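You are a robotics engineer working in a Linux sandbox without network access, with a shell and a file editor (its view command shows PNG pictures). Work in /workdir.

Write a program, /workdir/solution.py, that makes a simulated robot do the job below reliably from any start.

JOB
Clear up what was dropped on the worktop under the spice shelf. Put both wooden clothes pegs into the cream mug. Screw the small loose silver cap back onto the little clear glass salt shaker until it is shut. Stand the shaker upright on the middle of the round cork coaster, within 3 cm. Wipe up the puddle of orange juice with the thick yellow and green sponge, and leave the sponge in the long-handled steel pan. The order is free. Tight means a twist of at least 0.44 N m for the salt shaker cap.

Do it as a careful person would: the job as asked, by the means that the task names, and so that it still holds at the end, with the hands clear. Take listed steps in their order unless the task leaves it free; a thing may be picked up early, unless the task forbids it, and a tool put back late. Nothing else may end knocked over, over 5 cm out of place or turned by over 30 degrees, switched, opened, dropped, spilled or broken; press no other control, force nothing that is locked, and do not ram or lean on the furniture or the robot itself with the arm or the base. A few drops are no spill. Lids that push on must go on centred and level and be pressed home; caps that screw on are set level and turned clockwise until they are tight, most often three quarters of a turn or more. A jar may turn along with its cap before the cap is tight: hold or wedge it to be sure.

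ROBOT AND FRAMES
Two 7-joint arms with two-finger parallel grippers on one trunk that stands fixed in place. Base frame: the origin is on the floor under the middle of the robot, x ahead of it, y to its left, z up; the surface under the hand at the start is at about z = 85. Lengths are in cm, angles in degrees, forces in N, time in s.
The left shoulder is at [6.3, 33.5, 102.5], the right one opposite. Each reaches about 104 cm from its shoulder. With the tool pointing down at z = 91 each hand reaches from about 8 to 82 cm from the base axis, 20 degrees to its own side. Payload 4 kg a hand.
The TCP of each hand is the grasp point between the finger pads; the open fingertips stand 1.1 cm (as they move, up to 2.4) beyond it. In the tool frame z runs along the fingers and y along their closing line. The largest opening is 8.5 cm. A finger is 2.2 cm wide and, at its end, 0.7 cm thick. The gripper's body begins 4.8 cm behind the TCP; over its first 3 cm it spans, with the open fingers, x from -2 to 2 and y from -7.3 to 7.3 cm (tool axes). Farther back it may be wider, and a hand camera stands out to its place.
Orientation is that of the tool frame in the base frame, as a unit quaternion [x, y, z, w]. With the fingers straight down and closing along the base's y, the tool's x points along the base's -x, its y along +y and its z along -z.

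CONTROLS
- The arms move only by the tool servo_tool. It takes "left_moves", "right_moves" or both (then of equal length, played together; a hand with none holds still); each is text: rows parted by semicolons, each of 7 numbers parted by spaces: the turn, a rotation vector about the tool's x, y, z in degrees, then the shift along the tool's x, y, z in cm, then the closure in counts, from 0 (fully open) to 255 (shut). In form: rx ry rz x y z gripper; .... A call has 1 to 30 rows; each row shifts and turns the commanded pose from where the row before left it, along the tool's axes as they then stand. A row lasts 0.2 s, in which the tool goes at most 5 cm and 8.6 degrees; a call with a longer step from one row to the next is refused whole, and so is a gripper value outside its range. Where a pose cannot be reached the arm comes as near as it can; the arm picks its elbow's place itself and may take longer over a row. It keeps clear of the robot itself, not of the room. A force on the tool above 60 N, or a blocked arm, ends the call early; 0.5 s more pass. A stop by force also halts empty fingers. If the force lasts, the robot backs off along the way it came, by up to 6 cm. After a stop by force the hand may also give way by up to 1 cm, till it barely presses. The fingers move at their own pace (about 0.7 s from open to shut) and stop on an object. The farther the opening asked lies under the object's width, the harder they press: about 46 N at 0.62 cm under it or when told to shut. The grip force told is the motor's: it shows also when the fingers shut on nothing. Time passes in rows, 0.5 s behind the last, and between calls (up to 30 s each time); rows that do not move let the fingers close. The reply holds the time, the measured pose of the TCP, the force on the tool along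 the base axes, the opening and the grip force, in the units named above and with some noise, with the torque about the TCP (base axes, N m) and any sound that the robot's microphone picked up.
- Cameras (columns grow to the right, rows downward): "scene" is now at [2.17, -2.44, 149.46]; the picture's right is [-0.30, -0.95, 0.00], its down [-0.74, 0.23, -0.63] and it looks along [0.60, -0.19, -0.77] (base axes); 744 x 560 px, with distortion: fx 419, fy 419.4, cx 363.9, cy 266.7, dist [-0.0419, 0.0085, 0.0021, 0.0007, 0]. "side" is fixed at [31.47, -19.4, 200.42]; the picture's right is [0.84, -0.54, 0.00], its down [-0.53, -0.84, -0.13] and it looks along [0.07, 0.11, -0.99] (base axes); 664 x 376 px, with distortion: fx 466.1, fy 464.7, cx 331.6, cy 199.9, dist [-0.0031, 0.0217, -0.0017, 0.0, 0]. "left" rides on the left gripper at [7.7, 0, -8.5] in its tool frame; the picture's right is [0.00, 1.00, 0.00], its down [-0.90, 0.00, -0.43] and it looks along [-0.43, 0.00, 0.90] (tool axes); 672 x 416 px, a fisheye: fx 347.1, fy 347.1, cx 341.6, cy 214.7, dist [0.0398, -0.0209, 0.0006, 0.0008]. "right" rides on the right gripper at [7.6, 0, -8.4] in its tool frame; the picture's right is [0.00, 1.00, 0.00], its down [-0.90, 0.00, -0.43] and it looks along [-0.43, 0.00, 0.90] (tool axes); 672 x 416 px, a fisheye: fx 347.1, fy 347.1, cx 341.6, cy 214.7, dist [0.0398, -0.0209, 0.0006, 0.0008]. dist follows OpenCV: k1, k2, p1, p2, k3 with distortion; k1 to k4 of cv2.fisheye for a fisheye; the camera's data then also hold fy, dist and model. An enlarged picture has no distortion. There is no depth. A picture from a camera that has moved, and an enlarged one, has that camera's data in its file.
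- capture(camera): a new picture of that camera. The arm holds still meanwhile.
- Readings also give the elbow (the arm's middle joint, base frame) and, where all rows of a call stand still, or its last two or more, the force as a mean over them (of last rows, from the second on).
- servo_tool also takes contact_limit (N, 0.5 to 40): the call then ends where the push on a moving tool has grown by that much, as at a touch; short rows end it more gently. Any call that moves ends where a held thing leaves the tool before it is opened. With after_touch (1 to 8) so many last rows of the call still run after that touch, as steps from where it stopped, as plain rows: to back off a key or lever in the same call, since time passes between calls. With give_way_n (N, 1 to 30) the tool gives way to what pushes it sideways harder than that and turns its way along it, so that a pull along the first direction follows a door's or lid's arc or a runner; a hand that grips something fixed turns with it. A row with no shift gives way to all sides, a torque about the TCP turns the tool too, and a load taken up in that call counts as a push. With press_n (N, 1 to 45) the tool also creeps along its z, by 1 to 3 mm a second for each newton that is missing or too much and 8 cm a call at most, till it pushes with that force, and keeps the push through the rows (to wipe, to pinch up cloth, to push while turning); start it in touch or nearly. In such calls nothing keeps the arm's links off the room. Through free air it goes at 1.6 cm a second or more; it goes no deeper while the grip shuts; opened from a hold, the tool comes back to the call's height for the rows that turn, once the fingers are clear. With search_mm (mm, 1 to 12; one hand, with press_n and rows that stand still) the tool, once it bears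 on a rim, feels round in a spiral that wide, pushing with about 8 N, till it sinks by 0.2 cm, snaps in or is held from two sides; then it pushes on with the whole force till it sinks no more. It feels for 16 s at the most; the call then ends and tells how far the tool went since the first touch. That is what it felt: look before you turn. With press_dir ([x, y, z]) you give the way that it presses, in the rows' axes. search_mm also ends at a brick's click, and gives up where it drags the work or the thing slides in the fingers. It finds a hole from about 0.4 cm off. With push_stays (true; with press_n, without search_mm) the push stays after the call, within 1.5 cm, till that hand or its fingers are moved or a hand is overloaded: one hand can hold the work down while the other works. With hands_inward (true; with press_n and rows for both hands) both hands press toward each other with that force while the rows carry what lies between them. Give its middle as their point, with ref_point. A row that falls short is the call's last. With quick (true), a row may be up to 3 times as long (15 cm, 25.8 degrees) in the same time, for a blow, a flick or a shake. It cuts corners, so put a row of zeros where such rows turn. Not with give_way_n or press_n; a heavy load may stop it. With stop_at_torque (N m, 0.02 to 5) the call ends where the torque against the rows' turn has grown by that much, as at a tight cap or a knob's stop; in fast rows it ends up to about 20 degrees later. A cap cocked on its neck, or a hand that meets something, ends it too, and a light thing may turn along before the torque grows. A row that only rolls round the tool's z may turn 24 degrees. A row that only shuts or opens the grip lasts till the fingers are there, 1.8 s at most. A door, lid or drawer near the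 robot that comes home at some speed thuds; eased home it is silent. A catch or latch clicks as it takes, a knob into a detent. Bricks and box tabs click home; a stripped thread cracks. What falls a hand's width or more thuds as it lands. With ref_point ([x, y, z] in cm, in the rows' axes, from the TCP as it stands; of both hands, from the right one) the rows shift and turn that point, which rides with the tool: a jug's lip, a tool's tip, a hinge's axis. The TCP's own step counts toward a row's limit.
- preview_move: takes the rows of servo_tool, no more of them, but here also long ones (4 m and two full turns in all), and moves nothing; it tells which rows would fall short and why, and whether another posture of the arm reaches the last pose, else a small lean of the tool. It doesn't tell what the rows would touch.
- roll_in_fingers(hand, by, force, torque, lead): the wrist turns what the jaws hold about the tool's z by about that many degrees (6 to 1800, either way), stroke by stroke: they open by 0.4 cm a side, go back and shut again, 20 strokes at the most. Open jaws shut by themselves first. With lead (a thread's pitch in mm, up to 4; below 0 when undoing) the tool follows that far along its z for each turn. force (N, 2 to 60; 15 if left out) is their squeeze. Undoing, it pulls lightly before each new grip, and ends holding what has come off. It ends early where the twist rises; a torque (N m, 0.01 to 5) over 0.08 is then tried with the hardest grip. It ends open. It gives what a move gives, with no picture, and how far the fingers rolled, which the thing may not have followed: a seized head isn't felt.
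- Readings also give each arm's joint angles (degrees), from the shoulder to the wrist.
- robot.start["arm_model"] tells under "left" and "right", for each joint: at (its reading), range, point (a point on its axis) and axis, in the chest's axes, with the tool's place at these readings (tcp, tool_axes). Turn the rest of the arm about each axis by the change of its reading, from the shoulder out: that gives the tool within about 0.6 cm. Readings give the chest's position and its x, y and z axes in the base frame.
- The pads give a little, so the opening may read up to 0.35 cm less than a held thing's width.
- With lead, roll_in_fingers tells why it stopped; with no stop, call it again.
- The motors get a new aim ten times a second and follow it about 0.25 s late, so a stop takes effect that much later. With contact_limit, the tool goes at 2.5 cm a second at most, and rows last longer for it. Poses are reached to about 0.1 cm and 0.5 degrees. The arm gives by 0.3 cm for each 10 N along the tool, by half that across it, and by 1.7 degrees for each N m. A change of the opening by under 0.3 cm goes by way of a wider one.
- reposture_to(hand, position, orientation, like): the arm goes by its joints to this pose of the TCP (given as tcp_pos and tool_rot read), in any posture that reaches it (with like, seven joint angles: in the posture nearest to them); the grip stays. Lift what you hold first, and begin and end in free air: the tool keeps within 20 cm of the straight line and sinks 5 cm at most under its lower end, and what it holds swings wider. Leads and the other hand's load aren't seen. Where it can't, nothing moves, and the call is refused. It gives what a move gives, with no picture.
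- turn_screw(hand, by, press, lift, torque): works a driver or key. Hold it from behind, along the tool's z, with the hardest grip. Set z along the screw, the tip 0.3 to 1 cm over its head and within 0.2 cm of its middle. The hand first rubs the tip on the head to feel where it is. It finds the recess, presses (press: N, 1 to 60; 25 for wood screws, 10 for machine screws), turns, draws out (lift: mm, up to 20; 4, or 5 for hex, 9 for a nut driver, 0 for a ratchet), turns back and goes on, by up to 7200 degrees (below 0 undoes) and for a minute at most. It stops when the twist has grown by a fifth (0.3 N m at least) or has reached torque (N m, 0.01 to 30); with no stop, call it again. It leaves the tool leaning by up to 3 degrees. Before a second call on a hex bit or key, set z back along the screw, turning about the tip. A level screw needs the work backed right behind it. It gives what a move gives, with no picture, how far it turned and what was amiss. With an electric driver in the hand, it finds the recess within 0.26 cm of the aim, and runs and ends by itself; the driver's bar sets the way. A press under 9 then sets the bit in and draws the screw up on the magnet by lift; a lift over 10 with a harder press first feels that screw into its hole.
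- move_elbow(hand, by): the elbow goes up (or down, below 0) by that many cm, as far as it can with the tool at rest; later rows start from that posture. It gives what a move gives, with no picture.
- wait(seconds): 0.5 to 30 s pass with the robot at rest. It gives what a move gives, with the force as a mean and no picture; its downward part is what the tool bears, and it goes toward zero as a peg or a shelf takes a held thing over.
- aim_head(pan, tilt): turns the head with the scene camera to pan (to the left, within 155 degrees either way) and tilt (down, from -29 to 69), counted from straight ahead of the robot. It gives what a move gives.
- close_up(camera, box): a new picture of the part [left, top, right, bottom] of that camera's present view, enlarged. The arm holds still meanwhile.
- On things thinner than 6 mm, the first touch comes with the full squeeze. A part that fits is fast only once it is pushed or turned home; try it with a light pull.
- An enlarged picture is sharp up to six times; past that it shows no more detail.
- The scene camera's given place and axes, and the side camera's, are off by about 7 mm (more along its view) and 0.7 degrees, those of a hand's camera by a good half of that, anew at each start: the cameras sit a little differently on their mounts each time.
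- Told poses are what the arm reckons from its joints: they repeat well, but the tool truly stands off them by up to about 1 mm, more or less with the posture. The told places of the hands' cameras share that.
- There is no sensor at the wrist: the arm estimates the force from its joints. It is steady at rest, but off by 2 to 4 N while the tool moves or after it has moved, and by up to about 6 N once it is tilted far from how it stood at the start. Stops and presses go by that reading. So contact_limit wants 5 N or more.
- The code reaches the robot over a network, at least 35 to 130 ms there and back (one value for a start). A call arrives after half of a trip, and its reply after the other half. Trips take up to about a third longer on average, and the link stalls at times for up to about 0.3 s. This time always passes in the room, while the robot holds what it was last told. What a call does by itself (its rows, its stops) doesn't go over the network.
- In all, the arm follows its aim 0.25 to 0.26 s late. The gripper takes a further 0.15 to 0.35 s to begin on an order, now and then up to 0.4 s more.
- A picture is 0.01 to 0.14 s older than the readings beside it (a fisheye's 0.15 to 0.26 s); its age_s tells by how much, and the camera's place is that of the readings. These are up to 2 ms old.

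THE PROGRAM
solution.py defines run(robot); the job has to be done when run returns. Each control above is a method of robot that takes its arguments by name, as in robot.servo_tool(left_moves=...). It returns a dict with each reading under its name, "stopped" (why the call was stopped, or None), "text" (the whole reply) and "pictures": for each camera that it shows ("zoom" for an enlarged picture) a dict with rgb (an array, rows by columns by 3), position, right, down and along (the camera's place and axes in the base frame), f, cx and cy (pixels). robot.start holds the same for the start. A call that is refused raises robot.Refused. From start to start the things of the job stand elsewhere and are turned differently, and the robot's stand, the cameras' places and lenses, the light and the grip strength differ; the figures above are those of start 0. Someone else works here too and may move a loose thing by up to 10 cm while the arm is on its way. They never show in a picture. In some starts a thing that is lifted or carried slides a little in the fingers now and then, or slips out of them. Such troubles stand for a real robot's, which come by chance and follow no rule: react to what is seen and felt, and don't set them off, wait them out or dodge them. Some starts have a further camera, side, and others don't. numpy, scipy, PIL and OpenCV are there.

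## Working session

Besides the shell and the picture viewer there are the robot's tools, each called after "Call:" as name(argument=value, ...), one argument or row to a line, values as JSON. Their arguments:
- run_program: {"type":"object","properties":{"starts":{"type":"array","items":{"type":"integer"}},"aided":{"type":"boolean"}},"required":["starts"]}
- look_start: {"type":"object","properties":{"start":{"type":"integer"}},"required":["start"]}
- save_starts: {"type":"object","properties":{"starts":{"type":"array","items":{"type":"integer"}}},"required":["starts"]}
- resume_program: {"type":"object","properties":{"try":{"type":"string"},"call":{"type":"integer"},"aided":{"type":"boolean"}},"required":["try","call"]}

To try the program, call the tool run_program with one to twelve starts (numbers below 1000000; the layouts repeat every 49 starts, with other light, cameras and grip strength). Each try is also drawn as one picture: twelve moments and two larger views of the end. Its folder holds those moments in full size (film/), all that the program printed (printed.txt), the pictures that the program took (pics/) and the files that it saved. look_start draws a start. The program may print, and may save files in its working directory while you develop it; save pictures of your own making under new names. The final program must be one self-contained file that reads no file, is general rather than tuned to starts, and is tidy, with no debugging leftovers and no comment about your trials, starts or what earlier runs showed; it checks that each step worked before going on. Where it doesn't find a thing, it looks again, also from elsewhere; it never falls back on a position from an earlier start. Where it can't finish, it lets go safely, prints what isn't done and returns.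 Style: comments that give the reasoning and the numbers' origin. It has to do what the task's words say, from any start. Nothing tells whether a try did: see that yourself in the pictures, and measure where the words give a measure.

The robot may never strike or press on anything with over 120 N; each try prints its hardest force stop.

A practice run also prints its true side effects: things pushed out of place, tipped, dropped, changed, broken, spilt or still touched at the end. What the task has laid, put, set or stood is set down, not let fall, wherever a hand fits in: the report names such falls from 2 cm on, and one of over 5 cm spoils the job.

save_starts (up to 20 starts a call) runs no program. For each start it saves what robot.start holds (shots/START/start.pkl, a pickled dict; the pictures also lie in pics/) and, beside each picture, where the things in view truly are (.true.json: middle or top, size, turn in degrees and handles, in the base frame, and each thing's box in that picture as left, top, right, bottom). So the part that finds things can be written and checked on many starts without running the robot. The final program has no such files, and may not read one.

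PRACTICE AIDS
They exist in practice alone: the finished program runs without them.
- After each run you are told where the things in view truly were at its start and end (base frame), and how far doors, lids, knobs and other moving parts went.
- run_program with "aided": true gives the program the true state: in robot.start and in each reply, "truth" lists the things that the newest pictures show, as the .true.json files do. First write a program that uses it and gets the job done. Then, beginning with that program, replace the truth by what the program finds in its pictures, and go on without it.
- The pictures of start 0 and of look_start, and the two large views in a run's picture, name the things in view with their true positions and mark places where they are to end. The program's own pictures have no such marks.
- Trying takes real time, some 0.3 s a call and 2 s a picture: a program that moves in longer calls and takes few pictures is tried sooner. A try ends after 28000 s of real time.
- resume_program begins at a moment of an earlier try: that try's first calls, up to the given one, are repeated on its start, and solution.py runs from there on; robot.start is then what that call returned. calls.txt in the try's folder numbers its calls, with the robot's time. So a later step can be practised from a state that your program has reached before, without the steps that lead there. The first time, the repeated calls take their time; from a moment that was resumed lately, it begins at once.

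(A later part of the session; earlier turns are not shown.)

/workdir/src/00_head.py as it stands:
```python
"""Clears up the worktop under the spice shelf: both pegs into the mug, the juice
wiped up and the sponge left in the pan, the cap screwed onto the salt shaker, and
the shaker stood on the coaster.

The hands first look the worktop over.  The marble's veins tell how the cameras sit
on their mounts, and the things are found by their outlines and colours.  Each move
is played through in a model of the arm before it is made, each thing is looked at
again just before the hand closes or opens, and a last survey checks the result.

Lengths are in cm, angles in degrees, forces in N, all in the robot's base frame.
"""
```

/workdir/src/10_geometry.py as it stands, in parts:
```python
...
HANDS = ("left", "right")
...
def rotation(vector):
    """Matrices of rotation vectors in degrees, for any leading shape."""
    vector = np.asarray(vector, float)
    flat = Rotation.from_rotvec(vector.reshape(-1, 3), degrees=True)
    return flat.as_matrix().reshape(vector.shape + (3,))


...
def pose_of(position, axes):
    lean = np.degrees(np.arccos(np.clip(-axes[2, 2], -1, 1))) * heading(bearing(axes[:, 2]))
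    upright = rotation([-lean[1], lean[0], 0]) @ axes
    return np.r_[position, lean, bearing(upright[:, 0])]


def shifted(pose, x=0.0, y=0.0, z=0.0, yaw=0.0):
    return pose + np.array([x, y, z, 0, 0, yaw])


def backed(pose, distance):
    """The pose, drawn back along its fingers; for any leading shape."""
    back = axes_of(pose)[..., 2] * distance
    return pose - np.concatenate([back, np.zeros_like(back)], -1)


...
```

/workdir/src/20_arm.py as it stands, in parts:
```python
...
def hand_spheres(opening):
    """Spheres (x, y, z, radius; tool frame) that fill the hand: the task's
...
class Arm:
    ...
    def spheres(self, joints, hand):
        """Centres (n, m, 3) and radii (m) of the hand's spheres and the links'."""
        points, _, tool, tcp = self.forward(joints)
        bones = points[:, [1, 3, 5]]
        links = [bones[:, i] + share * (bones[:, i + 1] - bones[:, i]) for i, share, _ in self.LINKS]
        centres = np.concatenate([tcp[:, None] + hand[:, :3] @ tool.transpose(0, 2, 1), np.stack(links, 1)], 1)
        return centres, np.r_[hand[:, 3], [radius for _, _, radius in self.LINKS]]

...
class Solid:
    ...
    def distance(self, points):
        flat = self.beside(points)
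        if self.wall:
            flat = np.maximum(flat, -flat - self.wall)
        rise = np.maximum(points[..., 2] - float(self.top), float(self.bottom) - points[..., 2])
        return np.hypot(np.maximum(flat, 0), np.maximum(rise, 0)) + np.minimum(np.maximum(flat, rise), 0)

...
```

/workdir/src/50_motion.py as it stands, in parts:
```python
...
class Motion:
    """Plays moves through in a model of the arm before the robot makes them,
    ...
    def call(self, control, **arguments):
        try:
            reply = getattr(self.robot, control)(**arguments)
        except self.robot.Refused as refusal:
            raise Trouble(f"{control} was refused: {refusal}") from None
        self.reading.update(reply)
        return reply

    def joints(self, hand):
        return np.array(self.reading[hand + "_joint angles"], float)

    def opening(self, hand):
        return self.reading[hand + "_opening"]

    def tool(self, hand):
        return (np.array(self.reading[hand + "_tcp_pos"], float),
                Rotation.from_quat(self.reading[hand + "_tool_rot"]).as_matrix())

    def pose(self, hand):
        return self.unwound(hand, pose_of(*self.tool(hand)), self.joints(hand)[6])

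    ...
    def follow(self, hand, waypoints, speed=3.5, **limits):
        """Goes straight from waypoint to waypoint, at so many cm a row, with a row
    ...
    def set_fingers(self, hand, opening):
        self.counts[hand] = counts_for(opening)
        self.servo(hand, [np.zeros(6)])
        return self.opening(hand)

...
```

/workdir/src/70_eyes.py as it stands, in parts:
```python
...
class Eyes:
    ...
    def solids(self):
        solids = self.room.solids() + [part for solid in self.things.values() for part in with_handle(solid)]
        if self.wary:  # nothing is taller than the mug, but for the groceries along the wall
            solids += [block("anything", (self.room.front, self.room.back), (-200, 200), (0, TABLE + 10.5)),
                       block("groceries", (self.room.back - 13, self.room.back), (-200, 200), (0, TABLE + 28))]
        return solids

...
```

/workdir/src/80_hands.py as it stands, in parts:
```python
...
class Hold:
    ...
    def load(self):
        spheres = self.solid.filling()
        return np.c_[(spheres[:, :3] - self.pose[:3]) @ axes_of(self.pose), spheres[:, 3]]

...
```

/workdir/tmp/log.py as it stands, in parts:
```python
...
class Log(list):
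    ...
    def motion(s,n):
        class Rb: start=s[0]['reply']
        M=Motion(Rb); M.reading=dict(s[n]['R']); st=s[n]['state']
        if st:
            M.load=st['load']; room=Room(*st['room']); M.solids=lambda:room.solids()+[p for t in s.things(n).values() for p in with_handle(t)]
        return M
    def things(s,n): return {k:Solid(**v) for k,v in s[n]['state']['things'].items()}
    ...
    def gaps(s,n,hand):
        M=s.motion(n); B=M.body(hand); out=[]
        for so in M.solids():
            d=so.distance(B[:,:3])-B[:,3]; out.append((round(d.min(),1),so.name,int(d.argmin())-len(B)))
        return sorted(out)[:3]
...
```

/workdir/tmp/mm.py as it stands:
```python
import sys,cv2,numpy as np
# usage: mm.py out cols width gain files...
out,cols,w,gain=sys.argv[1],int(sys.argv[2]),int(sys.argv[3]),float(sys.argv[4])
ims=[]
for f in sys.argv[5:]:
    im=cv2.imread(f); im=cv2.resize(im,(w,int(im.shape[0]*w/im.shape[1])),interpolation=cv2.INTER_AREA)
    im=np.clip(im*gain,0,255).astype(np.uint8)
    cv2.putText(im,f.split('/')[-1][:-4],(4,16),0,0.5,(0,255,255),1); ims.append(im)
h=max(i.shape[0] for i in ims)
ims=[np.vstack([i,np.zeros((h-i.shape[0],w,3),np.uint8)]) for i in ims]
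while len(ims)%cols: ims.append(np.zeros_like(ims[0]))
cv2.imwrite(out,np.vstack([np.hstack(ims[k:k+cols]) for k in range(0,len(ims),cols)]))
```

Call:
run_program(
  starts=[0,3],
  aided=true,
)

```text
start 0: the program ran to its end; ended at 485 s after 286 calls; force stops 0; side effects: none; picture: runs/014_start0/film.png
truly, at the start (base frame, cm): clothes peg middle [26.7, 8.4, 85.5], turned 103.0 degrees; mug middle [62.2, 18.9, 89.7], turned 23.0 degrees; clothes peg middle [51.1, 7.4, 85.5], turned 57.0 degrees; salt shaker middle [32.4, -10.4, 88.9], turned 42.0 degrees; coaster top [37.1, -45.6, 85.6], turned -62.0 degrees; sponge middle [34.9, -21.1, 86.6]; milk pan middle [60.8, -30.9, 89.9], turned -73.0 degrees; salt shaker cap middle [39.0, 6.3, 85.7], turned -90.0 degrees; scouring pad middle [37.0, 19.3, 85.5], turned -2.0 degrees; clothes peg leg middle [25.9, 9.0, 85.5], turned to -0.0 degrees (shut 0.0, open 11.0); clothes peg leg middle [50.9, 8.3, 85.5], turned to -0.0 degrees (shut 0.0, open 11.0); coaster middle [37.1, -45.6, 85.3], turned -62.0 degrees; spice jar middle [69.7, -25.0, 137.2], turned -50.0 degrees; spice jar middle [68.7, -16.0, 137.2], turned -90.0 degrees; tea tin middle [71.7, -39.0, 139.6], turned -82.0 degrees; lid middle [77.5, -17.7, 105.1], turned -90.0 degrees
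truly, at the end (base frame, cm): clothes peg middle [60.6, 18.8, 88.1], turned -174.0 degrees; mug middle [62.2, 18.9, 89.7], turned 23.0 degrees; clothes peg middle [61.7, 17.0, 89.2], turned 124.0 degrees; salt shaker middle [32.4, -10.4, 88.9], turned 42.0 degrees; coaster top [37.1, -45.6, 85.6], turned -62.0 degrees; sponge middle [58.7, -23.8, 87.1]; milk pan middle [60.8, -30.9, 89.9], turned -73.0 degrees; coaster middle [37.1, -45.6, 85.3], turned -62.0 degrees; tap spout middle [70.0, 61.3, 112.2], turned to 0.0 degrees (shut 0.0, open 60.0); scouring pad middle [37.0, 19.3, 85.5], turned -2.0 degrees; clothes peg leg middle [60.1, 18.1, 87.7], turned to -0.0 degrees (shut 0.0, open 11.0); spice jar middle [69.7, -25.0, 137.2], turned -50.0 degrees; clothes peg leg middle [61.1, 16.8, 88.6], turned to -0.0 degrees (shut 0.0, open 11.0); tea tin middle [71.7, -39.0, 139.6], turned -82.0 degrees; jar lid middle [69.7, -25.0, 141.4], turned -50.0 degrees; lid middle [77.5, -17.7, 105.1], turned -90.0 degrees
truly, parts that move: clothes peg leg turns from 0 (shut) to 11 (open) degrees: -0 at the start, -0 to -0 on the way, -0 at the end; clothes peg leg turns from 0 (shut) to 11 (open) degrees: -0 at the start, -0 to -0 on the way, -0 at the end; tap spout turns from 0 (shut) to 60 (open) degrees: 0 at the start, 0 to 0 on the way, 0 at the end; tap lever turns from 0 (shut) to 40 (open) degrees: 0 at the start, 0 to 0 on the way, 0 at the end; sink unit cupboard drawer slides from 0 (shut) to 475 (open) mm: 0 at the start, 0 to 0 on the way, 0 at the end; clothes peg leg turns from 0 (shut) to 11 (open) degrees: -0 at the start, -0 to 11 on the way, -0 at the end; clothes peg leg turns from 0 (shut) to 11 (open) degrees: 11 at the start, 11 to 11 on the way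, 11 at the end; clothes peg leg turns from 0 (shut) to 11 (open) degrees: 11 at the start, 11 to 11 on the way, 11 at the end
[50] 71 s: put the peg 1 into the mug.
[72] 123 s: put the peg 2 into the mug.
[95] 180 s: wipe up the juice and leave the sponge in the pan.
[131] 254 s: screw the cap onto the shaker.
[157] Trouble: the cap does not go onto the neck.
[157] Putting the cap back: there is no way to set the cap down.
[202] 386 s: wipe up the juice and leave the sponge in the pan.
[202] Trouble: the pan has not been found.
[203] Putting the cap back: the cap is not in the right hand.
[246] 441 s: wipe up the juice and leave the sponge in the pan.
[246] Trouble: the pan has not been found.
[287] 484 s: screw the cap onto the shaker.
[287] Trouble: the cap has not been found.

start 3: the program ran to its end; ended at 503 s after 367 calls; force stops 0; side effects: salt shaker tipped; spilled 18 ml or g; salt shaker was dropped, not set down; something was spilt; salt shaker was let fall 83 cm into its place; picture: runs/014_start3/film.png
truly, at the start (base frame, cm): clothes peg middle [36.4, 2.3, 85.5], turned -46.0 degrees; mug middle [56.6, 22.4, 89.7], turned 66.0 degrees; clothes peg middle [48.7, -22.6, 85.5], turned 115.0 degrees; salt shaker middle [24.8, 3.3, 88.9], turned -154.0 degrees; coaster top [36.1, -30.0, 85.6], turned 106.0 degrees; sponge middle [35.1, -9.7, 86.6]; milk pan middle [68.9, -29.4, 89.9], turned 4.0 degrees; salt shaker cap middle [31.3, 10.0, 85.7], turned -90.0 degrees; clothes peg leg middle [37.4, 2.3, 85.5], turned to -0.0 degrees (shut 0.0, open 11.0); scouring pad middle [29.3, 23.0, 85.5], turned -2.0 degrees; coaster middle [36.1, -30.0, 85.3], turned 106.0 degrees; clothes peg leg middle [47.8, -22.2, 85.5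], turned to -0.0 degrees (shut 0.0, open 11.0); spice jar middle [68.7, -16.0, 137.2], turned -90.0 degrees; lid middle [69.8, -14.0, 105.1], turned -90.0 degrees; spice jar middle [69.7, -25.0, 137.2], turned -50.0 degrees; jar lid middle [68.7, -16.0, 141.4], turned -90.0 degrees
truly, at the end (base frame, cm): clothes peg middle [56.3, 22.3, 89.2], turned 90.0 degrees; mug middle [56.6, 22.4, 89.7], turned 66.0 degrees; clothes peg middle [48.7, -22.6, 85.5], turned 115.0 degrees; salt shaker middle [17.9, -8.8, 6.4], turned 120.0 degrees; coaster top [36.1, -30.0, 85.6], turned 106.0 degrees; sponge middle [35.1, -9.6, 86.6]; milk pan middle [68.9, -29.4, 89.9], turned 4.0 degrees; tap spout middle [70.0, 61.3, 112.2], turned to 0.0 degrees (shut 0.0, open 60.0); clothes peg leg middle [55.7, 22.6, 89.9], turned to -0.0 degrees (shut 0.0, open 11.0); coaster middle [36.1, -30.0, 85.3], turned 106.0 degrees; scouring pad middle [29.3, 23.0, 85.5], turned -2.0 degrees; spice bottle middle [69.7, 33.0, 139.0], turned -110.0 degrees; tap lever middle [77.8, 55.3, 92.2], turned to 0.0 degrees (shut 0.0, open 40.0); spice bottle middle [70.9, 25.5, 139.0], turned -101.0 degrees; salt shaker cap middle [31.5, 10.2, 85.7], turned 33.0 degrees; clothes peg leg middle [47.8, -22.2, 85.5], turned to -0.0 degrees (shut 0.0, open 11.0)
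truly, parts that move: clothes peg leg turns from 0 (shut) to 11 (open) degrees: -0 at the start, -0 to -0 on the way, -0 at the end; clothes peg leg turns from 0 (shut) to 11 (open) degrees: -0 at the start, -0 to -0 on the way, -0 at the end; tap spout turns from 0 (shut) to 60 (open) degrees: 0 at the start, 0 to 0 on the way, 0 at the end; clothes peg leg turns from 0 (shut) to 11 (open) degrees: -0 at the start, -0 to -0 on the way, -0 at the end; sink unit cupboard drawer slides from 0 (shut) to 475 (open) mm: 0 at the start, 0 to 0 on the way, -0 at the end; tap lever turns from 0 (shut) to 40 (open) degrees: 0 at the start, 0 to 0 on the way, 0 at the end; clothes peg leg turns from 0 (shut) to 11 (open) degrees: 11 at the start, 11 to 11 on the way, 11 at the end; clothes peg leg turns from 0 (shut) to 11 (open) degrees: 11 at the start, 11 to 11 on the way, 11 at the end
[64] 74 s: put the peg 1 into the mug.
[74] Trouble: the peg 1 is not in the right hand.
[141] 180 s: put the peg 2 into the mug.
[164] 236 s: wipe up the juice and leave the sponge in the pan.
[189] Trouble: the pan is not where it was.
[257] 364 s: screw the cap onto the shaker.
[271] The shaker has moved by 6 cm.
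[278] The shaker has moved by 27 cm.
[278] Trouble: the right hand finds no way to the shaker any more.
[368] Trouble: the right hand was stopped: the arm fell short.
```

```bash
cd /workdir/tmp && export OMP_NUM_THREADS=1 && python3 log.py 014_start0 131 160; python3 - <<'EOF'
from log import *
L=Log('014_start0')
print(L[50]['state']['room'],L[50]['state']['mounts'])
for k,v in L.things(50).items(): print(k,v.xy,v.yaw)
for n in(140,146,150,153,154,155,156):
    print(n,L.things(n)['shaker'].xy,[(h,L.gaps(n,h),L[n]['R'][h+'_joint angles']) for h in HANDS])
print(L[155]['reply']['text'][-600:])
EOF
```

```text
131 273s sv set_fingers<pick<close_shaker r [ 40.9 -35.9 113.    0.2  -0.4  -4.1] o5.36 F[-1. -3. -1.]
132 277s sv carry<approach<pick r [ 39.    6.4  94.2   0.1   0.2 -60. ] o5.36 F[-2. -1. -0.]
133 277s capture check<approach<pick 154_scene.png
134 277s capture check<approach<pick 155_right.png
135 277s close_up zoom<seek<track 156_zoom.png
136 279s sv carry<approach<pick r [ 38.9   6.1  94.    0.1   0.2 -60. ] o5.36 F[-1.  0. -0.]
137 283s sv feel_to<pick<close_shaker r [ 38.9   6.1  87.5   0.   -0.2 -60. ] o5.36 F[-2. -2. -1.]
138 284s sv set_fingers<pick<close_shaker r [ 38.9   6.1  87.6  -0.4  -0.2 -59.9] o3.60 F[-1. -2. -0.]
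139 285s sv carry<pick<close_shaker r [ 38.9   6.1  89.    0.2  -0.3 -59.9] o3.60 F[-0. -2. -2.]
140 290s sv carry<approach<close_shaker r [ 32.2 -10.5  98.8   0.    0.2 -90.2] o3.60 F[-2. -2.  1.]
141 290s capture check<approach<close_shaker 162_scene.png
142 290s capture check<approach<close_shaker 163_right.png
143 290s close_up zoom<seek<track 164_zoom.png
144 292s sv carry<approach<close_shaker r [ 32.3 -10.5  98.9   0.    0.2 -90.2] o3.60 F[-2. -2.  1.]
145 293s sv set_fingers<close_shaker<_run_code l [ 43.   43.  112.    0.3  -0.3  10. ] o7.00 F[-0.  0. -0.]
146 299s sv carry<approach<close_shaker l [  35.6   -4.6   90.9  -37.5  -64.6 -119.8] o7.00 F[ 2. -2. -0.]
147 299s capture check<approach<close_shaker 168_scene.png
148 299s capture check<approach<close_shaker 169_left.png
149 299s close_up zoom<seek<track 170_zoom.png
150 301s sv carry<approach<close_shaker l [  35.8   -4.4   91.2  -37.7  -65.  -119.9] o7.00 F[ 0. -4. -0.]
151 304s sv feel_to<take_hold_of_shaker<close_shaker l [  33.    -9.5   88.5  -37.6  -64.7 -120.3] o7.00 F[ 1. -3.  0.]
152 306s sv set_fingers<take_hold_of_shaker<close_shaker l [  33.    -9.5   88.5  -37.4  -64.9 -120.2] o3.88 F[ 1. -3. -0.]
153 307s sv carry<close_shaker<_run_code r [ 32.5 -10.3  98.9   0.    0.2 -90.2] o3.60 F[ 0. -3. -0.]
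154 309s sv feel_to<seat_cap<close_shaker r [ 32.5 -10.3  95.3  -0.2  -0.4 -89.5] o3.60 F[-2. -2.  3.] STOP stopped in row 9 (right hand): the force on the tool changed by as much as was asked; the 
155 326s sv seat_cap<close_shaker<_run_code r [ 33.  -10.6  95.2   0.1   0.4 -89.7] o3.60 F[-1. -1.  8.]
156 328s sv carry<seat_cap<close_shaker r [ 32.9 -10.8  97.9  -0.2  -0.  -89.7] o3.60 F[-1. -3.  0.]
157 329s sv set_fingers<clear_hands<_run_code r [ 32.9 -10.8  97.8  -0.2  -0.  -89.7] o5.40 F[-1. -3.  0.]
158 330s sv set_fingers<clear_hands<_run_code l [  33.    -9.5   88.5  -37.4  -64.9 -120.2] o5.73 F[ 2. -3.  0.]
159 333s sv clear_hands<_run_code<_run_module_as_main l [  35.    -6.1   91.   -37.4  -64.9 -120.2] o5.73 F[ 0. -4. -0.]
(85.25, -54.75) {'left': array([ 0.24,  0.42,  0.48,  0.42, -0.05,  0.03]), 'right': array([ 0.08,  0.12, -1.08, -0.56,  0.11, -0.11]), 'scene': array([ 0.18,  0.23, -0.07, -0.34, -0.41, -0.18])}
carton [ 77.01 -18.04] 0.0
bottle [77.57 14.88] 0.0
pad [37.09 19.22] -2.0
coaster [ 37.04 -45.63] 0.0
sponge [ 34.89 -21.19] 164.0
mug [60.63 18.11] 27.0
pan [ 58.8 -23.8] 288.0
cap [38.99  6.27] 0.0
peg 1 [50.92  7.53] 58.0
peg 2 [26.43  8.42] 104.0
shaker [ 32.32 -10.54] 0.0
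140 [ 32.32 -10.54] [('left', [(np.float64(9.6), 'shelf', -21), (np.float64(10.5), 'tap', -20), (np.float64(18.8), 'trunk', -12)], [-8.6, 9.0, 8.1, 83.0, -1.1, 87.7, 6.6]), ('right', [(np.float64(3.5), 'shaker', -22), (np.float64(11.3), 'worktop', -22), (np.float64(14.2), 'trunk', -4)], [38.9, 8.9, -1.5, 108.1, 0.1, 62.9, -130.6])]
146 [ 32.26 -10.51] [('left', [(np.float64(1.9), 'mug', -1), (np.float64(4.0), 'worktop', -18), (np.float64(4.2), 'shaker', -58)], [-5.8, 58.8, -32.0, 102.6, -52.9, 61.1, 144.8]), ('right', [(np.float64(3.5), 'shaker', -22), (np.float64(11.3), 'worktop', -22), (np.float64(14.2), 'trunk', -4)], [38.9, 8.9, -1.5, 108.0, 0.1, 62.9, -130.6])]
150 [ 32.46 -10.28] [('left', [(np.float64(1.9), 'mug', -1), (np.float64(4.1), 'shaker', -58), (np.float64(4.2), 'worktop', -18)], [-6.1, 58.8, -32.1, 102.4, -52.8, 61.6, 144.8]), ('right', [(np.float64(3.5), 'shaker', -22), (np.float64(11.3), 'worktop', -22), (np.float64(14.2), 'trunk', -4)], [38.9, 8.9, -1.5, 108.0, 0.1, 62.9, -130.6])]
153 [ 32.49 -10.3 ] [('left', [(np.float64(-0.2), 'shaker', -55), (np.float64(1.6), 'worktop', -18), (np.float64(3.1), 'mug', -1)], [-0.5, 62.5, -34.1, 104.3, -58.4, 53.6, 149.9]), ('right', [(np.float64(3.4), 'shaker', -24), (np.float64(11.2), 'worktop', -24), (np.float64(14.1), 'trunk', -4)], [39.0, 9.4, -1.5, 107.5, 0.2, 63.0, -130.6])]
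154 [ 32.49 -10.3 ] [('left', [(np.float64(-0.3), 'shaker', -56), (np.float64(1.6), 'worktop', -18), (np.float64(3.2), 'mug', -1)], [-0.5, 62.5, -34.2, 104.4, -58.4, 53.6, 150.0]), ('right', [(np.float64(-0.1), 'shaker', -23), (np.float64(7.7), 'worktop', -23), (np.float64(13.8), 'trunk', -6)], [39.2, 12.3, -1.6, 111.2, 0.7, 56.8, -130.6])]
155 [ 32.49 -10.3 ] [('left', [(np.float64(-0.3), 'shaker', -55), (np.float64(1.6), 'worktop', -18), (np.float64(3.1), 'mug', -1)], [-0.6, 62.6, -34.2, 104.3, -58.5, 53.6, 150.0]), ('right', [(np.float64(-0.1), 'shaker', -22), (np.float64(7.7), 'worktop', -22), (np.float64(14.0), 'trunk', -6)], [38.1, 12.0, -1.2, 111.7, 0.0, 56.0, -129.0])]
156 [ 32.49 -10.3 ] [('left', [(np.float64(-0.3), 'shaker', -56), (np.float64(1.6), 'worktop', -18), (np.float64(3.2), 'mug', -1)], [-0.5, 62.5, -34.2, 104.4, -58.4, 53.6, 149.9]), ('right', [(np.float64(2.5), 'shaker', -24), (np.float64(10.3), 'worktop', -24), (np.float64(14.3), 'trunk', -6)], [38.2, 10.1, -1.2, 108.5, 0.2, 61.4, -129.2])]
_pos: [33.02, -10.64, 95.25]
right_tool_rot: [0.709, -0.705, -0.002, -0.003]
right_contact_force: [-1.3, -1.0, 7.5]
right_mean force: [-1.47, -2.12, 8.02]
right_wrist_torque: [0.41, -0.28, -0.16]
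right_opening: 3.6
right_gripper_force: 45.8
right_joint angles: [38.1, 12.0, -1.2, 111.7, 0.0, 56.0, -129.0]
right_elbow: [13.21, -27.98, 143.62]
right joints allow a turn about the tool's z of: [50.0, -360.0]
the right tool went since the first touch: [0.47, -0.36, -0.01]
chest position: [0.01, -0.0, 102.48]
chest axes: [[1.0, 0.0, 0.0], [0.0, 1.0, 0.0], [0.0, 0.0, 1.0]]
head pan, tilt: [-9.9, 54.7]
```

```bash
cd /workdir/tmp && export OMP_NUM_THREADS=1 && python3 - <<'EOF'
from log import *
L=Log('014_start0')
for n in range(133,170):
    T=L[n]['reply'].get('truth')
    print(n,L[n]['name'],[(t['name'],t.get('centre'),t.get('size')) for t in T or [] if 'salt' in t['name']])
print([t for t in L[148]['reply']['truth'] if 'salt' in t['name']])
EOF
cd ../runs/014_start0/pics; python3 /workdir/tmp/mm.py /workdir/tmp/a.png 2 672 1.6 155_right.png 163_right.png 169_left.png 170_zoom.png
```

```text
133 capture [('salt shaker', [32.4, -10.4, 88.9], [4.2, 4.2, 7.8]), ('salt shaker cap', [39.0, 6.3, 85.7], [3.6, 3.6, 1.3])]
134 capture [('salt shaker', [32.4, -10.4, 88.9], [4.2, 4.2, 7.8]), ('salt shaker cap', [39.0, 6.3, 85.7], [3.6, 3.6, 1.3])]
135 close_up [('salt shaker', [32.4, -10.4, 88.9], [4.2, 4.2, 7.8]), ('salt shaker cap', [39.0, 6.3, 85.7], [3.6, 3.6, 1.3])]
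136 servo_tool [('salt shaker', [32.4, -10.4, 88.9], [4.2, 4.2, 7.8]), ('salt shaker cap', [39.0, 6.3, 85.7], [3.6, 3.6, 1.3])]
137 servo_tool [('salt shaker', [32.4, -10.4, 88.9], [4.2, 4.2, 7.8]), ('salt shaker cap', [39.0, 6.3, 85.7], [3.6, 3.6, 1.3])]
138 servo_tool [('salt shaker', [32.4, -10.4, 88.9], [4.2, 4.2, 7.8]), ('salt shaker cap', [38.8, 6.3, 85.8], [3.6, 3.6, 1.3])]
139 servo_tool [('salt shaker', [32.4, -10.4, 88.9], [4.2, 4.2, 7.8]), ('salt shaker cap', [38.9, 6.3, 87.2], [3.6, 3.6, 1.3])]
140 servo_tool [('salt shaker', [32.4, -10.4, 88.9], [4.2, 4.2, 7.8]), ('salt shaker cap', [32.3, -10.4, 97.1], [3.6, 3.6, 1.3])]
141 capture [('salt shaker', [32.4, -10.4, 88.9], [4.2, 4.2, 7.8]), ('salt shaker cap', [32.3, -10.4, 97.1], [3.6, 3.6, 1.3])]
142 capture [('salt shaker', [32.4, -10.4, 88.9], [4.2, 4.2, 7.8]), ('salt shaker cap', [32.3, -10.4, 97.1], [3.6, 3.6, 1.3])]
143 close_up [('salt shaker', [32.4, -10.4, 88.9], [4.2, 4.2, 7.8]), ('salt shaker cap', [32.3, -10.4, 97.1], [3.6, 3.6, 1.3])]
144 servo_tool [('salt shaker', [32.4, -10.4, 88.9], [4.2, 4.2, 7.8]), ('salt shaker cap', [32.3, -10.4, 97.1], [3.6, 3.6, 1.3])]
145 servo_tool [('salt shaker', [32.4, -10.4, 88.9], [4.2, 4.2, 7.8]), ('salt shaker cap', [32.3, -10.4, 97.1], [3.6, 3.6, 1.3])]
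146 servo_tool [('salt shaker', [32.4, -10.4, 88.9], [4.2, 4.2, 7.8]), ('salt shaker cap', [32.3, -10.4, 97.1], [3.6, 3.6, 1.3])]
147 capture [('salt shaker', [32.4, -10.4, 88.9], [4.2, 4.2, 7.8]), ('salt shaker cap', [32.3, -10.4, 97.1], [3.6, 3.6, 1.3])]
148 capture [('salt shaker', [32.4, -10.4, 88.9], [4.2, 4.2, 7.8]), ('salt shaker cap', [32.3, -10.4, 97.1], [3.6, 3.6, 1.3])]
149 close_up [('salt shaker', [32.4, -10.4, 88.9], [4.2, 4.2, 7.8]), ('salt shaker cap', [32.3, -10.4, 97.1], [3.6, 3.6, 1.3])]
150 servo_tool [('salt shaker', [32.4, -10.4, 88.9], [4.2, 4.2, 7.8]), ('salt shaker cap', [32.3, -10.4, 97.1], [3.6, 3.6, 1.3])]
151 servo_tool [('salt shaker', [32.4, -10.4, 88.9], [4.2, 4.2, 7.8]), ('salt shaker cap', [32.3, -10.4, 97.0], [3.6, 3.6, 1.3])]
152 servo_tool [('salt shaker', [32.4, -10.4, 88.9], [4.2, 4.2, 7.8]), ('salt shaker cap', [32.3, -10.4, 97.1], [3.6, 3.6, 1.3])]
153 servo_tool [('salt shaker', [32.4, -10.4, 88.9], [4.2, 4.2, 7.8]), ('salt shaker cap', [32.5, -10.1, 97.0], [3.6, 3.6, 1.3])]
154 servo_tool [('salt shaker', [32.4, -10.4, 88.9], [4.2, 4.2, 7.8]), ('salt shaker cap', [32.6, -10.2, 93.5], [3.6, 3.6, 1.3])]
155 servo_tool [('salt shaker', [32.4, -10.4, 88.9], [4.2, 4.2, 7.8]), ('salt shaker cap', [33.0, -10.5, 93.5], [3.6, 3.6, 1.3])]
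156 servo_tool [('salt shaker', [32.4, -10.4, 88.9], [4.2, 4.2, 7.8]), ('salt shaker cap', [32.9, -10.7, 96.1], [3.6, 3.6, 1.3])]
157 servo_tool [('salt shaker', [32.4, -10.4, 88.9], [4.2, 4.2, 7.8]), ('salt shaker cap', [55.0, -8.7, 86.8], [3.6, 3.6, 1.3])]
158 servo_tool [('salt shaker', [32.4, -10.4, 88.9], [4.2, 4.2, 7.8])]
159 servo_tool [('salt shaker', [32.4, -10.4, 88.9], [4.2, 4.2, 7.8])]
160 servo_tool [('salt shaker', [32.4, -10.4, 88.9], [4.2, 4.2, 7.8])]
161 servo_tool [('salt shaker', [32.4, -10.4, 88.9], [4.2, 4.2, 7.8])]
162 capture [('salt shaker', [32.4, -10.4, 88.9], [4.2, 4.2, 7.8])]
163 close_up [('salt shaker', [32.4, -10.4, 88.9], [4.2, 4.2, 7.8])]
164 close_up [('salt shaker', [32.4, -10.4, 88.9], [4.2, 4.2, 7.8])]
165 close_up [('salt shaker', [32.4, -10.4, 88.9], [4.2, 4.2, 7.8])]
166 close_up [('salt shaker', [32.4, -10.4, 88.9], [4.2, 4.2, 7.8])]
167 close_up [('salt shaker', [32.4, -10.4, 88.9], [4.2, 4.2, 7.8])]
168 close_up [('salt shaker', [32.4, -10.4, 88.9], [4.2, 4.2, 7.8])]
169 servo_tool [('salt shaker', [32.4, -10.4, 88.9], [4.2, 4.2, 7.8])]
[{'name': 'salt shaker', 'centre': [32.4, -10.4, 88.9], 'size': [4.2, 4.2, 7.8], 'yaw': 42.0, 'tilt': 0, 'foot_top_z': [85.0, 92.8]}, {'name': 'salt shaker cap', 'centre': [32.3, -10.4, 97.1], 'size': [3.6, 3.6, 1.3], 'yaw': -121.0, 'tilt': 0, 'foot_top_z': [96.4, 97.7]}]
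```

View /workdir/tmp/a.png

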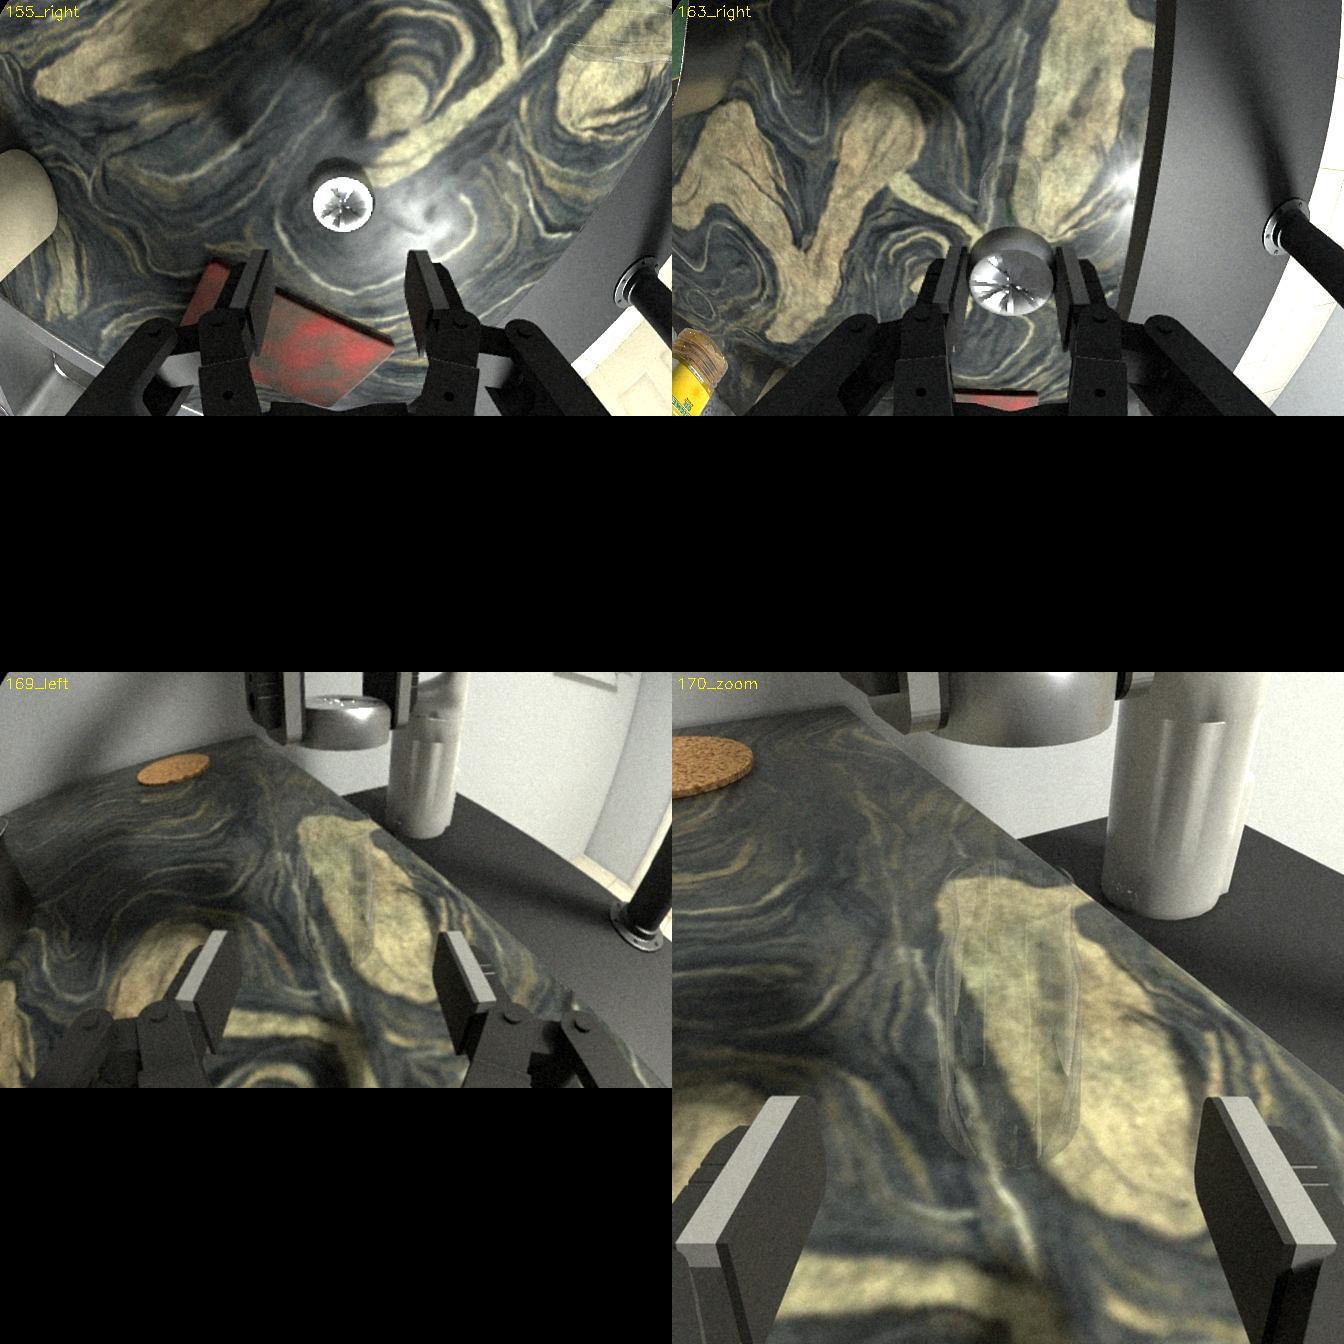

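```bash
cd /workdir/tmp && export OMP_NUM_THREADS=1 && python3 log.py 014_start3 64 76; python3 log.py 014_start3 183 194;  python3 log.py 014_start3 257 286; python3 - <<'EOF'
from log import *
L=Log('014_start3')
print(L[64]['state']['room'],L[64]['state']['mounts'])
for k,v in L.things(64).items(): print(k,v.xy,v.yaw)
last=None
for n in range(len(L)):
    T=[(t['name'],t.get('centre'),t.get('tilt')) for t in L[n]['reply'].get('truth') or [] if t['name']=='salt shaker']
    if T and T!=last: print(n,T); last=T
for n in range(66,75): print(n,[(t.get('centre'),t.get('yaw'),t.get('tilt')) for t in L[n]['reply'].get('truth') or [] if t['name']=='clothes peg'])
EOF
```

```text
64 89s sv set_fingers<pick<put_peg_away r [ 41.1 -36.  113.    0.2   0.1  -0.3] o3.20 F[-1.  1.  1.]
65 93s sv carry<approach<pick r [ 33.2   5.7  95.   10.4 -11.  -45.6] o3.20 F[0. 1. 1.]
66 93s capture check<approach<pick 077_scene.png
67 93s capture check<approach<pick 078_right.png
68 93s close_up zoom<seek<track 079_zoom.png
69 96s sv carry<approach<pick r [ 33.4   5.8  95.   10.3 -11.  -46.1] o3.20 F[-1. -0.  0.]
70 99s sv feel_to<pick<put_peg_away r [ 34.5   4.7  87.8  10.4 -10.5 -46.2] o3.20 F[-0. -1. -1.]
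71 101s sv set_fingers<pick<put_peg_away r [ 34.5   4.7  87.9  10.8 -10.6 -46.2] o0.96 F[-1. -0.  2.]
72 102s sv carry<pick<put_peg_away r [ 34.5   4.7  89.3  10.4 -10.4 -46.2] o0.96 F[-1. -1. -1.]
73 107s sv carry<approach<drop r [  56.    20.2  107.8   11.2   43.1 -105. ] o0.00 F[ 0.  0. -1.] STOP stopped in row 22 (right hand): the held thing left the tool; the commanded pose is now th [heard: thud]
74 109s sv set_fingers<clear_hands<_run_code r [  56.    20.2  107.8   11.3   43.  -105.1] o1.80 F[ 0. -0. -0.]
75 110s sv travel<park<survey l [ 43.   43.  112.   -0.1  -0.   10. ] o8.52 F[1. 0. 2.]
183 290s capture look_for_juice<wipe<wipe_up 208_scene.png
184 290s capture look_for_juice<wipe<wipe_up 209_right.png
185 290s close_up zoom<look_for_juice<wipe 210_zoom.png
186 295s sv carry<approach<drop r [ 61.1 -29.8  97.8  14.    2.8  11.6] o4.04 F[-2. -1.  0.]
187 295s capture check<approach<drop 212_scene.png
188 295s capture check<approach<drop 213_right.png
189 301s sv carry<approach<drop r [ 34.6  -9.5  90.4  14.   -4.6 -17.9] o4.04 F[-1. -1. -0.]
190 301s capture check<approach<drop 215_scene.png
191 301s capture check<approach<drop 216_right.png
192 301s close_up zoom<seek<track 217_zoom.png
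193 303s sv carry<approach<drop r [ 34.6  -9.4  90.5  14.1  -4.9 -18.4] o4.04 F[-0. -1.  0.]
257 383s sv set_fingers<pick<close_shaker r [ 41.1 -36.  113.    0.3   0.3   0.3] o5.40 F[-0. -0.  0.]
258 389s sv carry<approach<pick r [ 31.3   9.9  93.9  -0.2  -0.  104.7] o5.40 F[-2. -1. -1.]
259 389s capture check<approach<pick 287_scene.png
260 389s capture check<approach<pick 288_right.png
261 389s close_up zoom<seek<track 289_zoom.png
262 391s sv carry<approach<pick r [ 31.3  10.1  94.   -0.2  -0.  105.2] o5.40 F[ 0. -1. -0.]
263 394s sv feel_to<pick<close_shaker r [ 31.3  10.1  87.5  -0.1  -0.2 104.7] o5.40 F[-2. -0.  0.]
264 396s sv set_fingers<pick<close_shaker r [ 31.3  10.1  87.5  -0.1  -0.1 104.7] o3.60 F[-2.  0.  1.]
265 397s sv carry<pick<close_shaker r [ 31.3  10.1  89.1  -0.1  -0.1 105.2] o3.60 F[ 0. -0. -0.]
266 404s sv carry<approach<close_shaker r [ 24.5   3.4  98.8   0.1   0.2 239.8] o3.60 F[-2. -1. -0.] [heard: thud, thud]
267 404s capture check<approach<close_shaker 295_scene.png
268 404s capture check<approach<close_shaker 296_right.png
269 404s close_up zoom<scan_for_shaker<seek 297_zoom.png
270 404s close_up zoom<seek<seek 298_zoom.png
271 408s sv carry<approach<close_shaker r [ 20.6   7.9  98.8   0.3   0.2 210.1] o3.60 F[-1.  1.  1.]
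272 408s capture check<approach<close_shaker 300_scene.png
273 408s capture check<approach<close_shaker 301_right.png
274 408s close_up zoom<scan_for_shaker<seek 302_zoom.png
275 408s close_up zoom<scan_for_shaker<seek 303_zoom.png
276 408s close_up zoom<scan_for_shaker<seek 304_zoom.png
277 408s close_up zoom<seek<seek 305_zoom.png
278 415s sv carry<approach<drop r [ 31.4  10.   89.   -0.3  -0.5 224.7] o3.60 F[-1. -1. -0.]
279 415s capture check<approach<drop 307_scene.png
280 415s capture check<approach<drop 308_right.png
281 416s sv carry<approach<drop r [ 31.4  10.1  89.2   0.1  -0.1 224.7] o3.60 F[ 0. -1. -2.]
282 418s sv feel_to<drop<stand r [ 31.4  10.1  87.5   0.1  -0.1 224.7] o3.60 F[ 0. -2.  1.]
283 420s sv set_fingers<let_go<drop r [ 31.4  10.2  87.5   0.3  -0.  224.6] o5.00 F[-1. -2.  1.]
284 421s sv carry<drop<stand r [ 31.3  10.1  95.5   0.3  -0.  224.6] o5.00 F[ 0. -2.  0.]
285 424s sv clear_hands<_run_code<_run_module_as_main r [ 31.4  10.  101.    0.3  -0.  224.6] o5.00 F[-1. -2. -1.]
(85.25, -54.5) {'left': array([ 0.32, -0.28, -0.82, -0.34, -0.06,  0.12]), 'right': array([-0.4 , -0.3 ,  0.25,  0.12, -0.09,  0.29]), 'scene': array([ 0.32,  0.37, -1.1 ,  0.55, -0.18, -0.26])}
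carton [ 69.43 -14.21] 0.0
bottle [77.52 15.05] 0.0
pad [29.37 22.91] -2.0
coaster [ 36.1 -30. ] 0.0
sponge [35.1  -9.73] 102.0
mug [55.89 20.73] 66.0
pan [ 61.37 -29.78] 6.0
cap [31.25  9.98] 0.0
peg 1 [36.58  2.49] 134.0
peg 2 [ 48.38 -22.48] 114.0
shaker [24.58  3.42] 0.0
0 [('salt shaker', [24.8, 3.3, 88.9], 0)]
266 [('salt shaker', [17.9, -8.8, 6.4], 95)]
66 [([36.4, 2.3, 85.5], -46.0, 0), ([48.7, -22.6, 85.5], 115.0, 0)]
67 [([36.4, 2.3, 85.5], -46.0, 0), ([48.7, -22.6, 85.5], 115.0, 0)]
68 [([36.4, 2.3, 85.5], -46.0, 0), ([48.7, -22.6, 85.5], 115.0, 0)]
69 [([36.4, 2.3, 85.5], -46.0, 0), ([48.7, -22.6, 85.5], 115.0, 0)]
70 [([36.4, 2.3, 85.5], -46.0, 0), ([48.7, -22.6, 85.5], 115.0, 0)]
71 [([36.5, 2.4, 85.5], -53.0, 1), ([48.7, -22.6, 85.5], 115.0, 0)]
72 [([36.5, 2.4, 86.9], -53.0, 1), ([48.7, -22.6, 85.5], 115.0, 0)]
73 [([49.3, 29.8, 85.5], -155.0, 0), ([48.7, -22.6, 85.5], 115.0, 0)]
74 [([49.3, 29.8, 85.5], -155.0, 0), ([48.7, -22.6, 85.5], 115.0, 0)]
```

```bash
cd /workdir/tmp && export OMP_NUM_THREADS=1 && cat >> log.py <<'EOF'
def rows_of(e):
    a=e['args']; h='left' if 'left_moves' in a else 'right'
    return h,np.array([r.split() for r in a[h+'_moves'].split(';')],float)
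def replay(L,n,show=True):
    h,rows=rows_of(L[n]); M=L.motion(n-1); A=M.arms[h]; q=M.joints(h); p,R=M.tool(h); sp=np.vstack([hand_spheres(M.opening(h)),M.load[h]])
    for k,r in enumerate(rows):
        p=p+R@r[3:6]; R=R@rotation(r[:3]); q=A.follow(q[None],R[None],p[None],3)[0]; c,rad=A.spheres(q[None],sp)
        g=sorted((round(float((s.distance(c[0])-rad).min()),1),s.name,int((s.distance(c[0])-rad).argmin())) for s in M.solids())[:2]
        if show: print(k,pose_of(p,R).round(1),q.round(),g)
    if show: print('real',L[n]['R'][h+'_joint angles'])
    return q-L[n]['R'][h+'_joint angles']
EOF
python3 - <<'EOF'
from log import *
L=Log('014_start3')
replay(L,266)
print(L[266]['reply']['text'][-700:])
EOF
```

```text
0 [ 30.1   7.9  89.1  -0.1  -0.1 105.2] [ 48.  33. -17.  94.  11.  55.  36.] [(0.1, 'shaker', 24), (1.5, 'worktop', 58)]
1 [ 28.8   5.7  89.1  -0.1  -0.1 105.2] [ 47.  30. -18.  99.  11.  53.  36.] [(-1.7, 'shaker', 24), (1.5, 'worktop', 58)]
2 [ 27.5   3.5  89.1  -0.1  -0.1 105.2] [ 47.  27. -18. 104.  11.  51.  36.] [(-2.5, 'shaker', 18), (1.5, 'worktop', 58)]
3 [ 26.2   1.3  89.1  -0.1  -0.1 105.2] [ 46.  25. -18. 108.  10.  49.  36.] [(-1.1, 'shaker', 53), (1.5, 'worktop', 58)]
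4 [ 25.   -0.9  89.1  -0.1  -0.1 105.2] [ 45.  22. -19. 113.  10.  47.  36.] [(0.4, 'shaker', 53), (1.5, 'worktop', 58)]
5 [ 23.7  -3.1  89.1  -0.1  -0.1 105.2] [ 44.  19. -19. 117.   9.  45.  37.] [(1.5, 'worktop', 58), (2.0, 'shaker', 23)]
6 [ 23.7  -3.1  89.1  -0.1  -0.1 105.2] [ 44.  19. -19. 117.   9.  45.  37.] [(1.5, 'worktop', 58), (2.0, 'shaker', 23)]
7 [ 23.7  -2.8  89.6  -0.1  -0.1 111.9] [ 43.  19. -21. 116.   9.  46.  43.] [(1.4, 'shaker', 23), (2.0, 'worktop', 54)]
8 [ 23.8  -2.5  90.   -0.1  -0.1 118.7] [ 42.  19. -23. 115.  10.  47.  49.] [(0.8, 'shaker', 23), (2.5, 'worktop', 54)]
9 [ 23.8  -2.1  90.5  -0.1  -0.1 125.4] [ 40.  19. -25. 114.  11.  49.  55.] [(0.2, 'shaker', 23), (3.0, 'worktop', 54)]
10 [ 23.9  -1.8  91.   -0.1  -0.1 132.2] [ 39.  19. -26. 113.  11.  50.  61.] [(-0.2, 'shaker', 23), (3.5, 'worktop', 54)]
11 [ 23.9  -1.5  91.5  -0.1  -0.1 138.9] [ 38.  19. -28. 112.  12.  51.  67.] [(-0.1, 'shaker', 19), (4.0, 'worktop', 54)]
12 [ 24.   -1.2  92.   -0.   -0.1 145.6] [ 37.  20. -30. 111.  12.  52.  73.] [(-0.6, 'shaker', 19), (4.5, 'worktop', 54)]
13 [ 24.   -0.8  92.5  -0.   -0.1 152.4] [ 36.  20. -32. 110.  13.  53.  78.] [(-0.5, 'shaker', 11), (5.0, 'worktop', 54)]
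14 [ 24.   -0.5  93.   -0.   -0.1 159.1] [ 35.  20. -33. 109.  13.  55.  84.] [(-0.8, 'shaker', 7), (4.9, 'trunk', 40)]
15 [ 24.1  -0.2  93.5  -0.   -0.1 165.9] [ 34.  20. -35. 108.  14.  56.  90.] [(-1.1, 'shaker', 3), (4.6, 'trunk', 40)]
16 [ 24.1   0.2  94.   -0.   -0.  172.6] [ 33.  21. -37. 107.  15.  57.  96.] [(-1.2, 'shaker', 1), (4.4, 'trunk', 40)]
17 [ 24.2   0.5  94.4  -0.   -0.  179.3] [ 32.  21. -38. 106.  15.  58. 102.] [(-0.9, 'shaker', 59), (4.4, 'trunk', 40)]
18 [  24.2    0.8   94.9   -0.    -0.  -173.9] [ 31.  21. -40. 105.  16.  59. 108.] [(-0.4, 'shaker', 58), (4.5, 'trunk', 40)]
19 [  24.3    1.2   95.4   -0.    -0.  -167.2] [ 30.  22. -42. 104.  17.  61. 114.] [(0.1, 'shaker', 54), (4.7, 'trunk', 40)]
20 [  24.3    1.5   95.9   -0.    -0.  -160.4] [ 30.  22. -44. 103.  17.  62. 120.] [(0.6, 'shaker', 54), (5.0, 'trunk', 40)]
21 [  24.3    1.8   96.4   -0.    -0.  -153.7] [ 29.  23. -45. 102.  18.  63. 126.] [(1.1, 'shaker', 50), (5.4, 'trunk', 40)]
22 [  24.4    2.1   96.9   -0.    -0.  -147. ] [ 28.  23. -47. 101.  19.  64. 132.] [(1.6, 'shaker', 50), (5.9, 'trunk', 39)]
23 [  24.4    2.5   97.4   -0.    -0.  -140.2] [ 27.  24. -49.  99.  20.  66. 138.] [(2.1, 'shaker', 50), (6.1, 'trunk', 39)]
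24 [  24.5    2.8   97.9   -0.    -0.  -133.5] [ 27.  25. -51.  98.  21.  67. 143.] [(2.5, 'shaker', 50), (6.3, 'trunk', 39)]
25 [  24.5    3.1   98.4   -0.    -0.  -126.7] [ 26.  25. -53.  97.  21.  68. 149.] [(3.0, 'shaker', 50), (6.7, 'trunk', 39)]
26 [  24.6    3.5   98.8    0.    -0.  -120. ] [ 25.  26. -54.  96.  22.  70. 155.] [(3.5, 'shaker', 50), (7.1, 'trunk', 39)]
27 [  24.6    3.5   98.8    0.    -0.  -120. ] [ 25.  26. -54.  96.  22.  70. 155.] [(3.5, 'shaker', 50), (7.1, 'trunk', 39)]
real [25.3, 25.7, -54.2, 96.5, 22.1, 69.1, 155.0]
]
left_wrist_torque: [0.11, -0.41, -0.04]
left_opening: 8.52
left_gripper_force: 0.0
left_joint angles: [-6.3, 9.0, 11.3, 83.0, -2.0, 87.9, 7.7]
left_elbow: [12.59, 34.29, 143.99]
right_tcp_pos: [24.54, 3.4, 98.81]
right_tool_rot: [-0.499, 0.867, 0.001, 0.002]
right_contact_force: [-1.5, -1.0, -0.1]
right_wrist_torque: [0.13, -0.23, -0.02]
right_opening: 3.6
right_gripper_force: 39.8
right_joint angles: [25.3, 25.7, -54.2, 96.5, 22.1, 69.1, 155.0]
right_elbow: [22.4, -26.19, 140.58]
right joints allow a turn about the tool's z of: [360.0, -60.0]
chest position: [-0.01, 0.0, 102.46]
chest axes: [[1.0, 0.0, 0.0], [0.0, 1.0, 0.0], [0.0, 0.0, 1.0]]
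head pan, tilt: [-10.8, 55.4]
heard: thud, thud
```

```bash
cd /workdir && cat src/00_head.py src/10_geometry.py src/20_arm.py src/30_view.py src/40_room.py src/50_motion.py > solution.py && cat >> solution.py <<'EOF'

def run(robot):
    import pickle
    np.set_printoptions(precision=2, suppress=True, linewidth=200)
    s = robot.start
    print(list(s))
    if "arm_model" not in s: print("no model")
    M = Motion(robot)
    def tell(w):
        R = M.reading
        print(w, [(h, M.pose(h), R[h+"_opening"], R[h+"_gripper_force"], R[h+"_contact_force"], R[h+"_wrist_torque"]) for h in HANDS], [(t["name"][-3:], t.get("centre"), t.get("tilt")) for t in R.get("truth", []) if "salt" in t["name"]], R.get("stopped"))
    print([(h, M.joints(h), M.reading[h+"_elbow"]) for h in HANDS])
    M.counts = {h: 255 for h in HANDS}
    M.call("capture", camera="right"); M.call("capture", camera="left"); tell("start")
    M.set_fingers("left", 5.0); tell("open")
    M.follow("left", shifted(M.pose("left"), z=3.5), 1.5); tell("up")
    M.call("capture", camera="right")
    M.set_fingers("right", 7.0); tell("open holder")
    M.call("capture", camera="right")
    M.follow("right", shifted(backed(M.pose("right"), 6.0), z=1.0), 1.5); tell("back")
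    M.call("capture", camera="right")
    print([(h, M.joints(h), M.reading[h+"_elbow"]) for h in HANDS])
EOF
```

```text
(no output)
```

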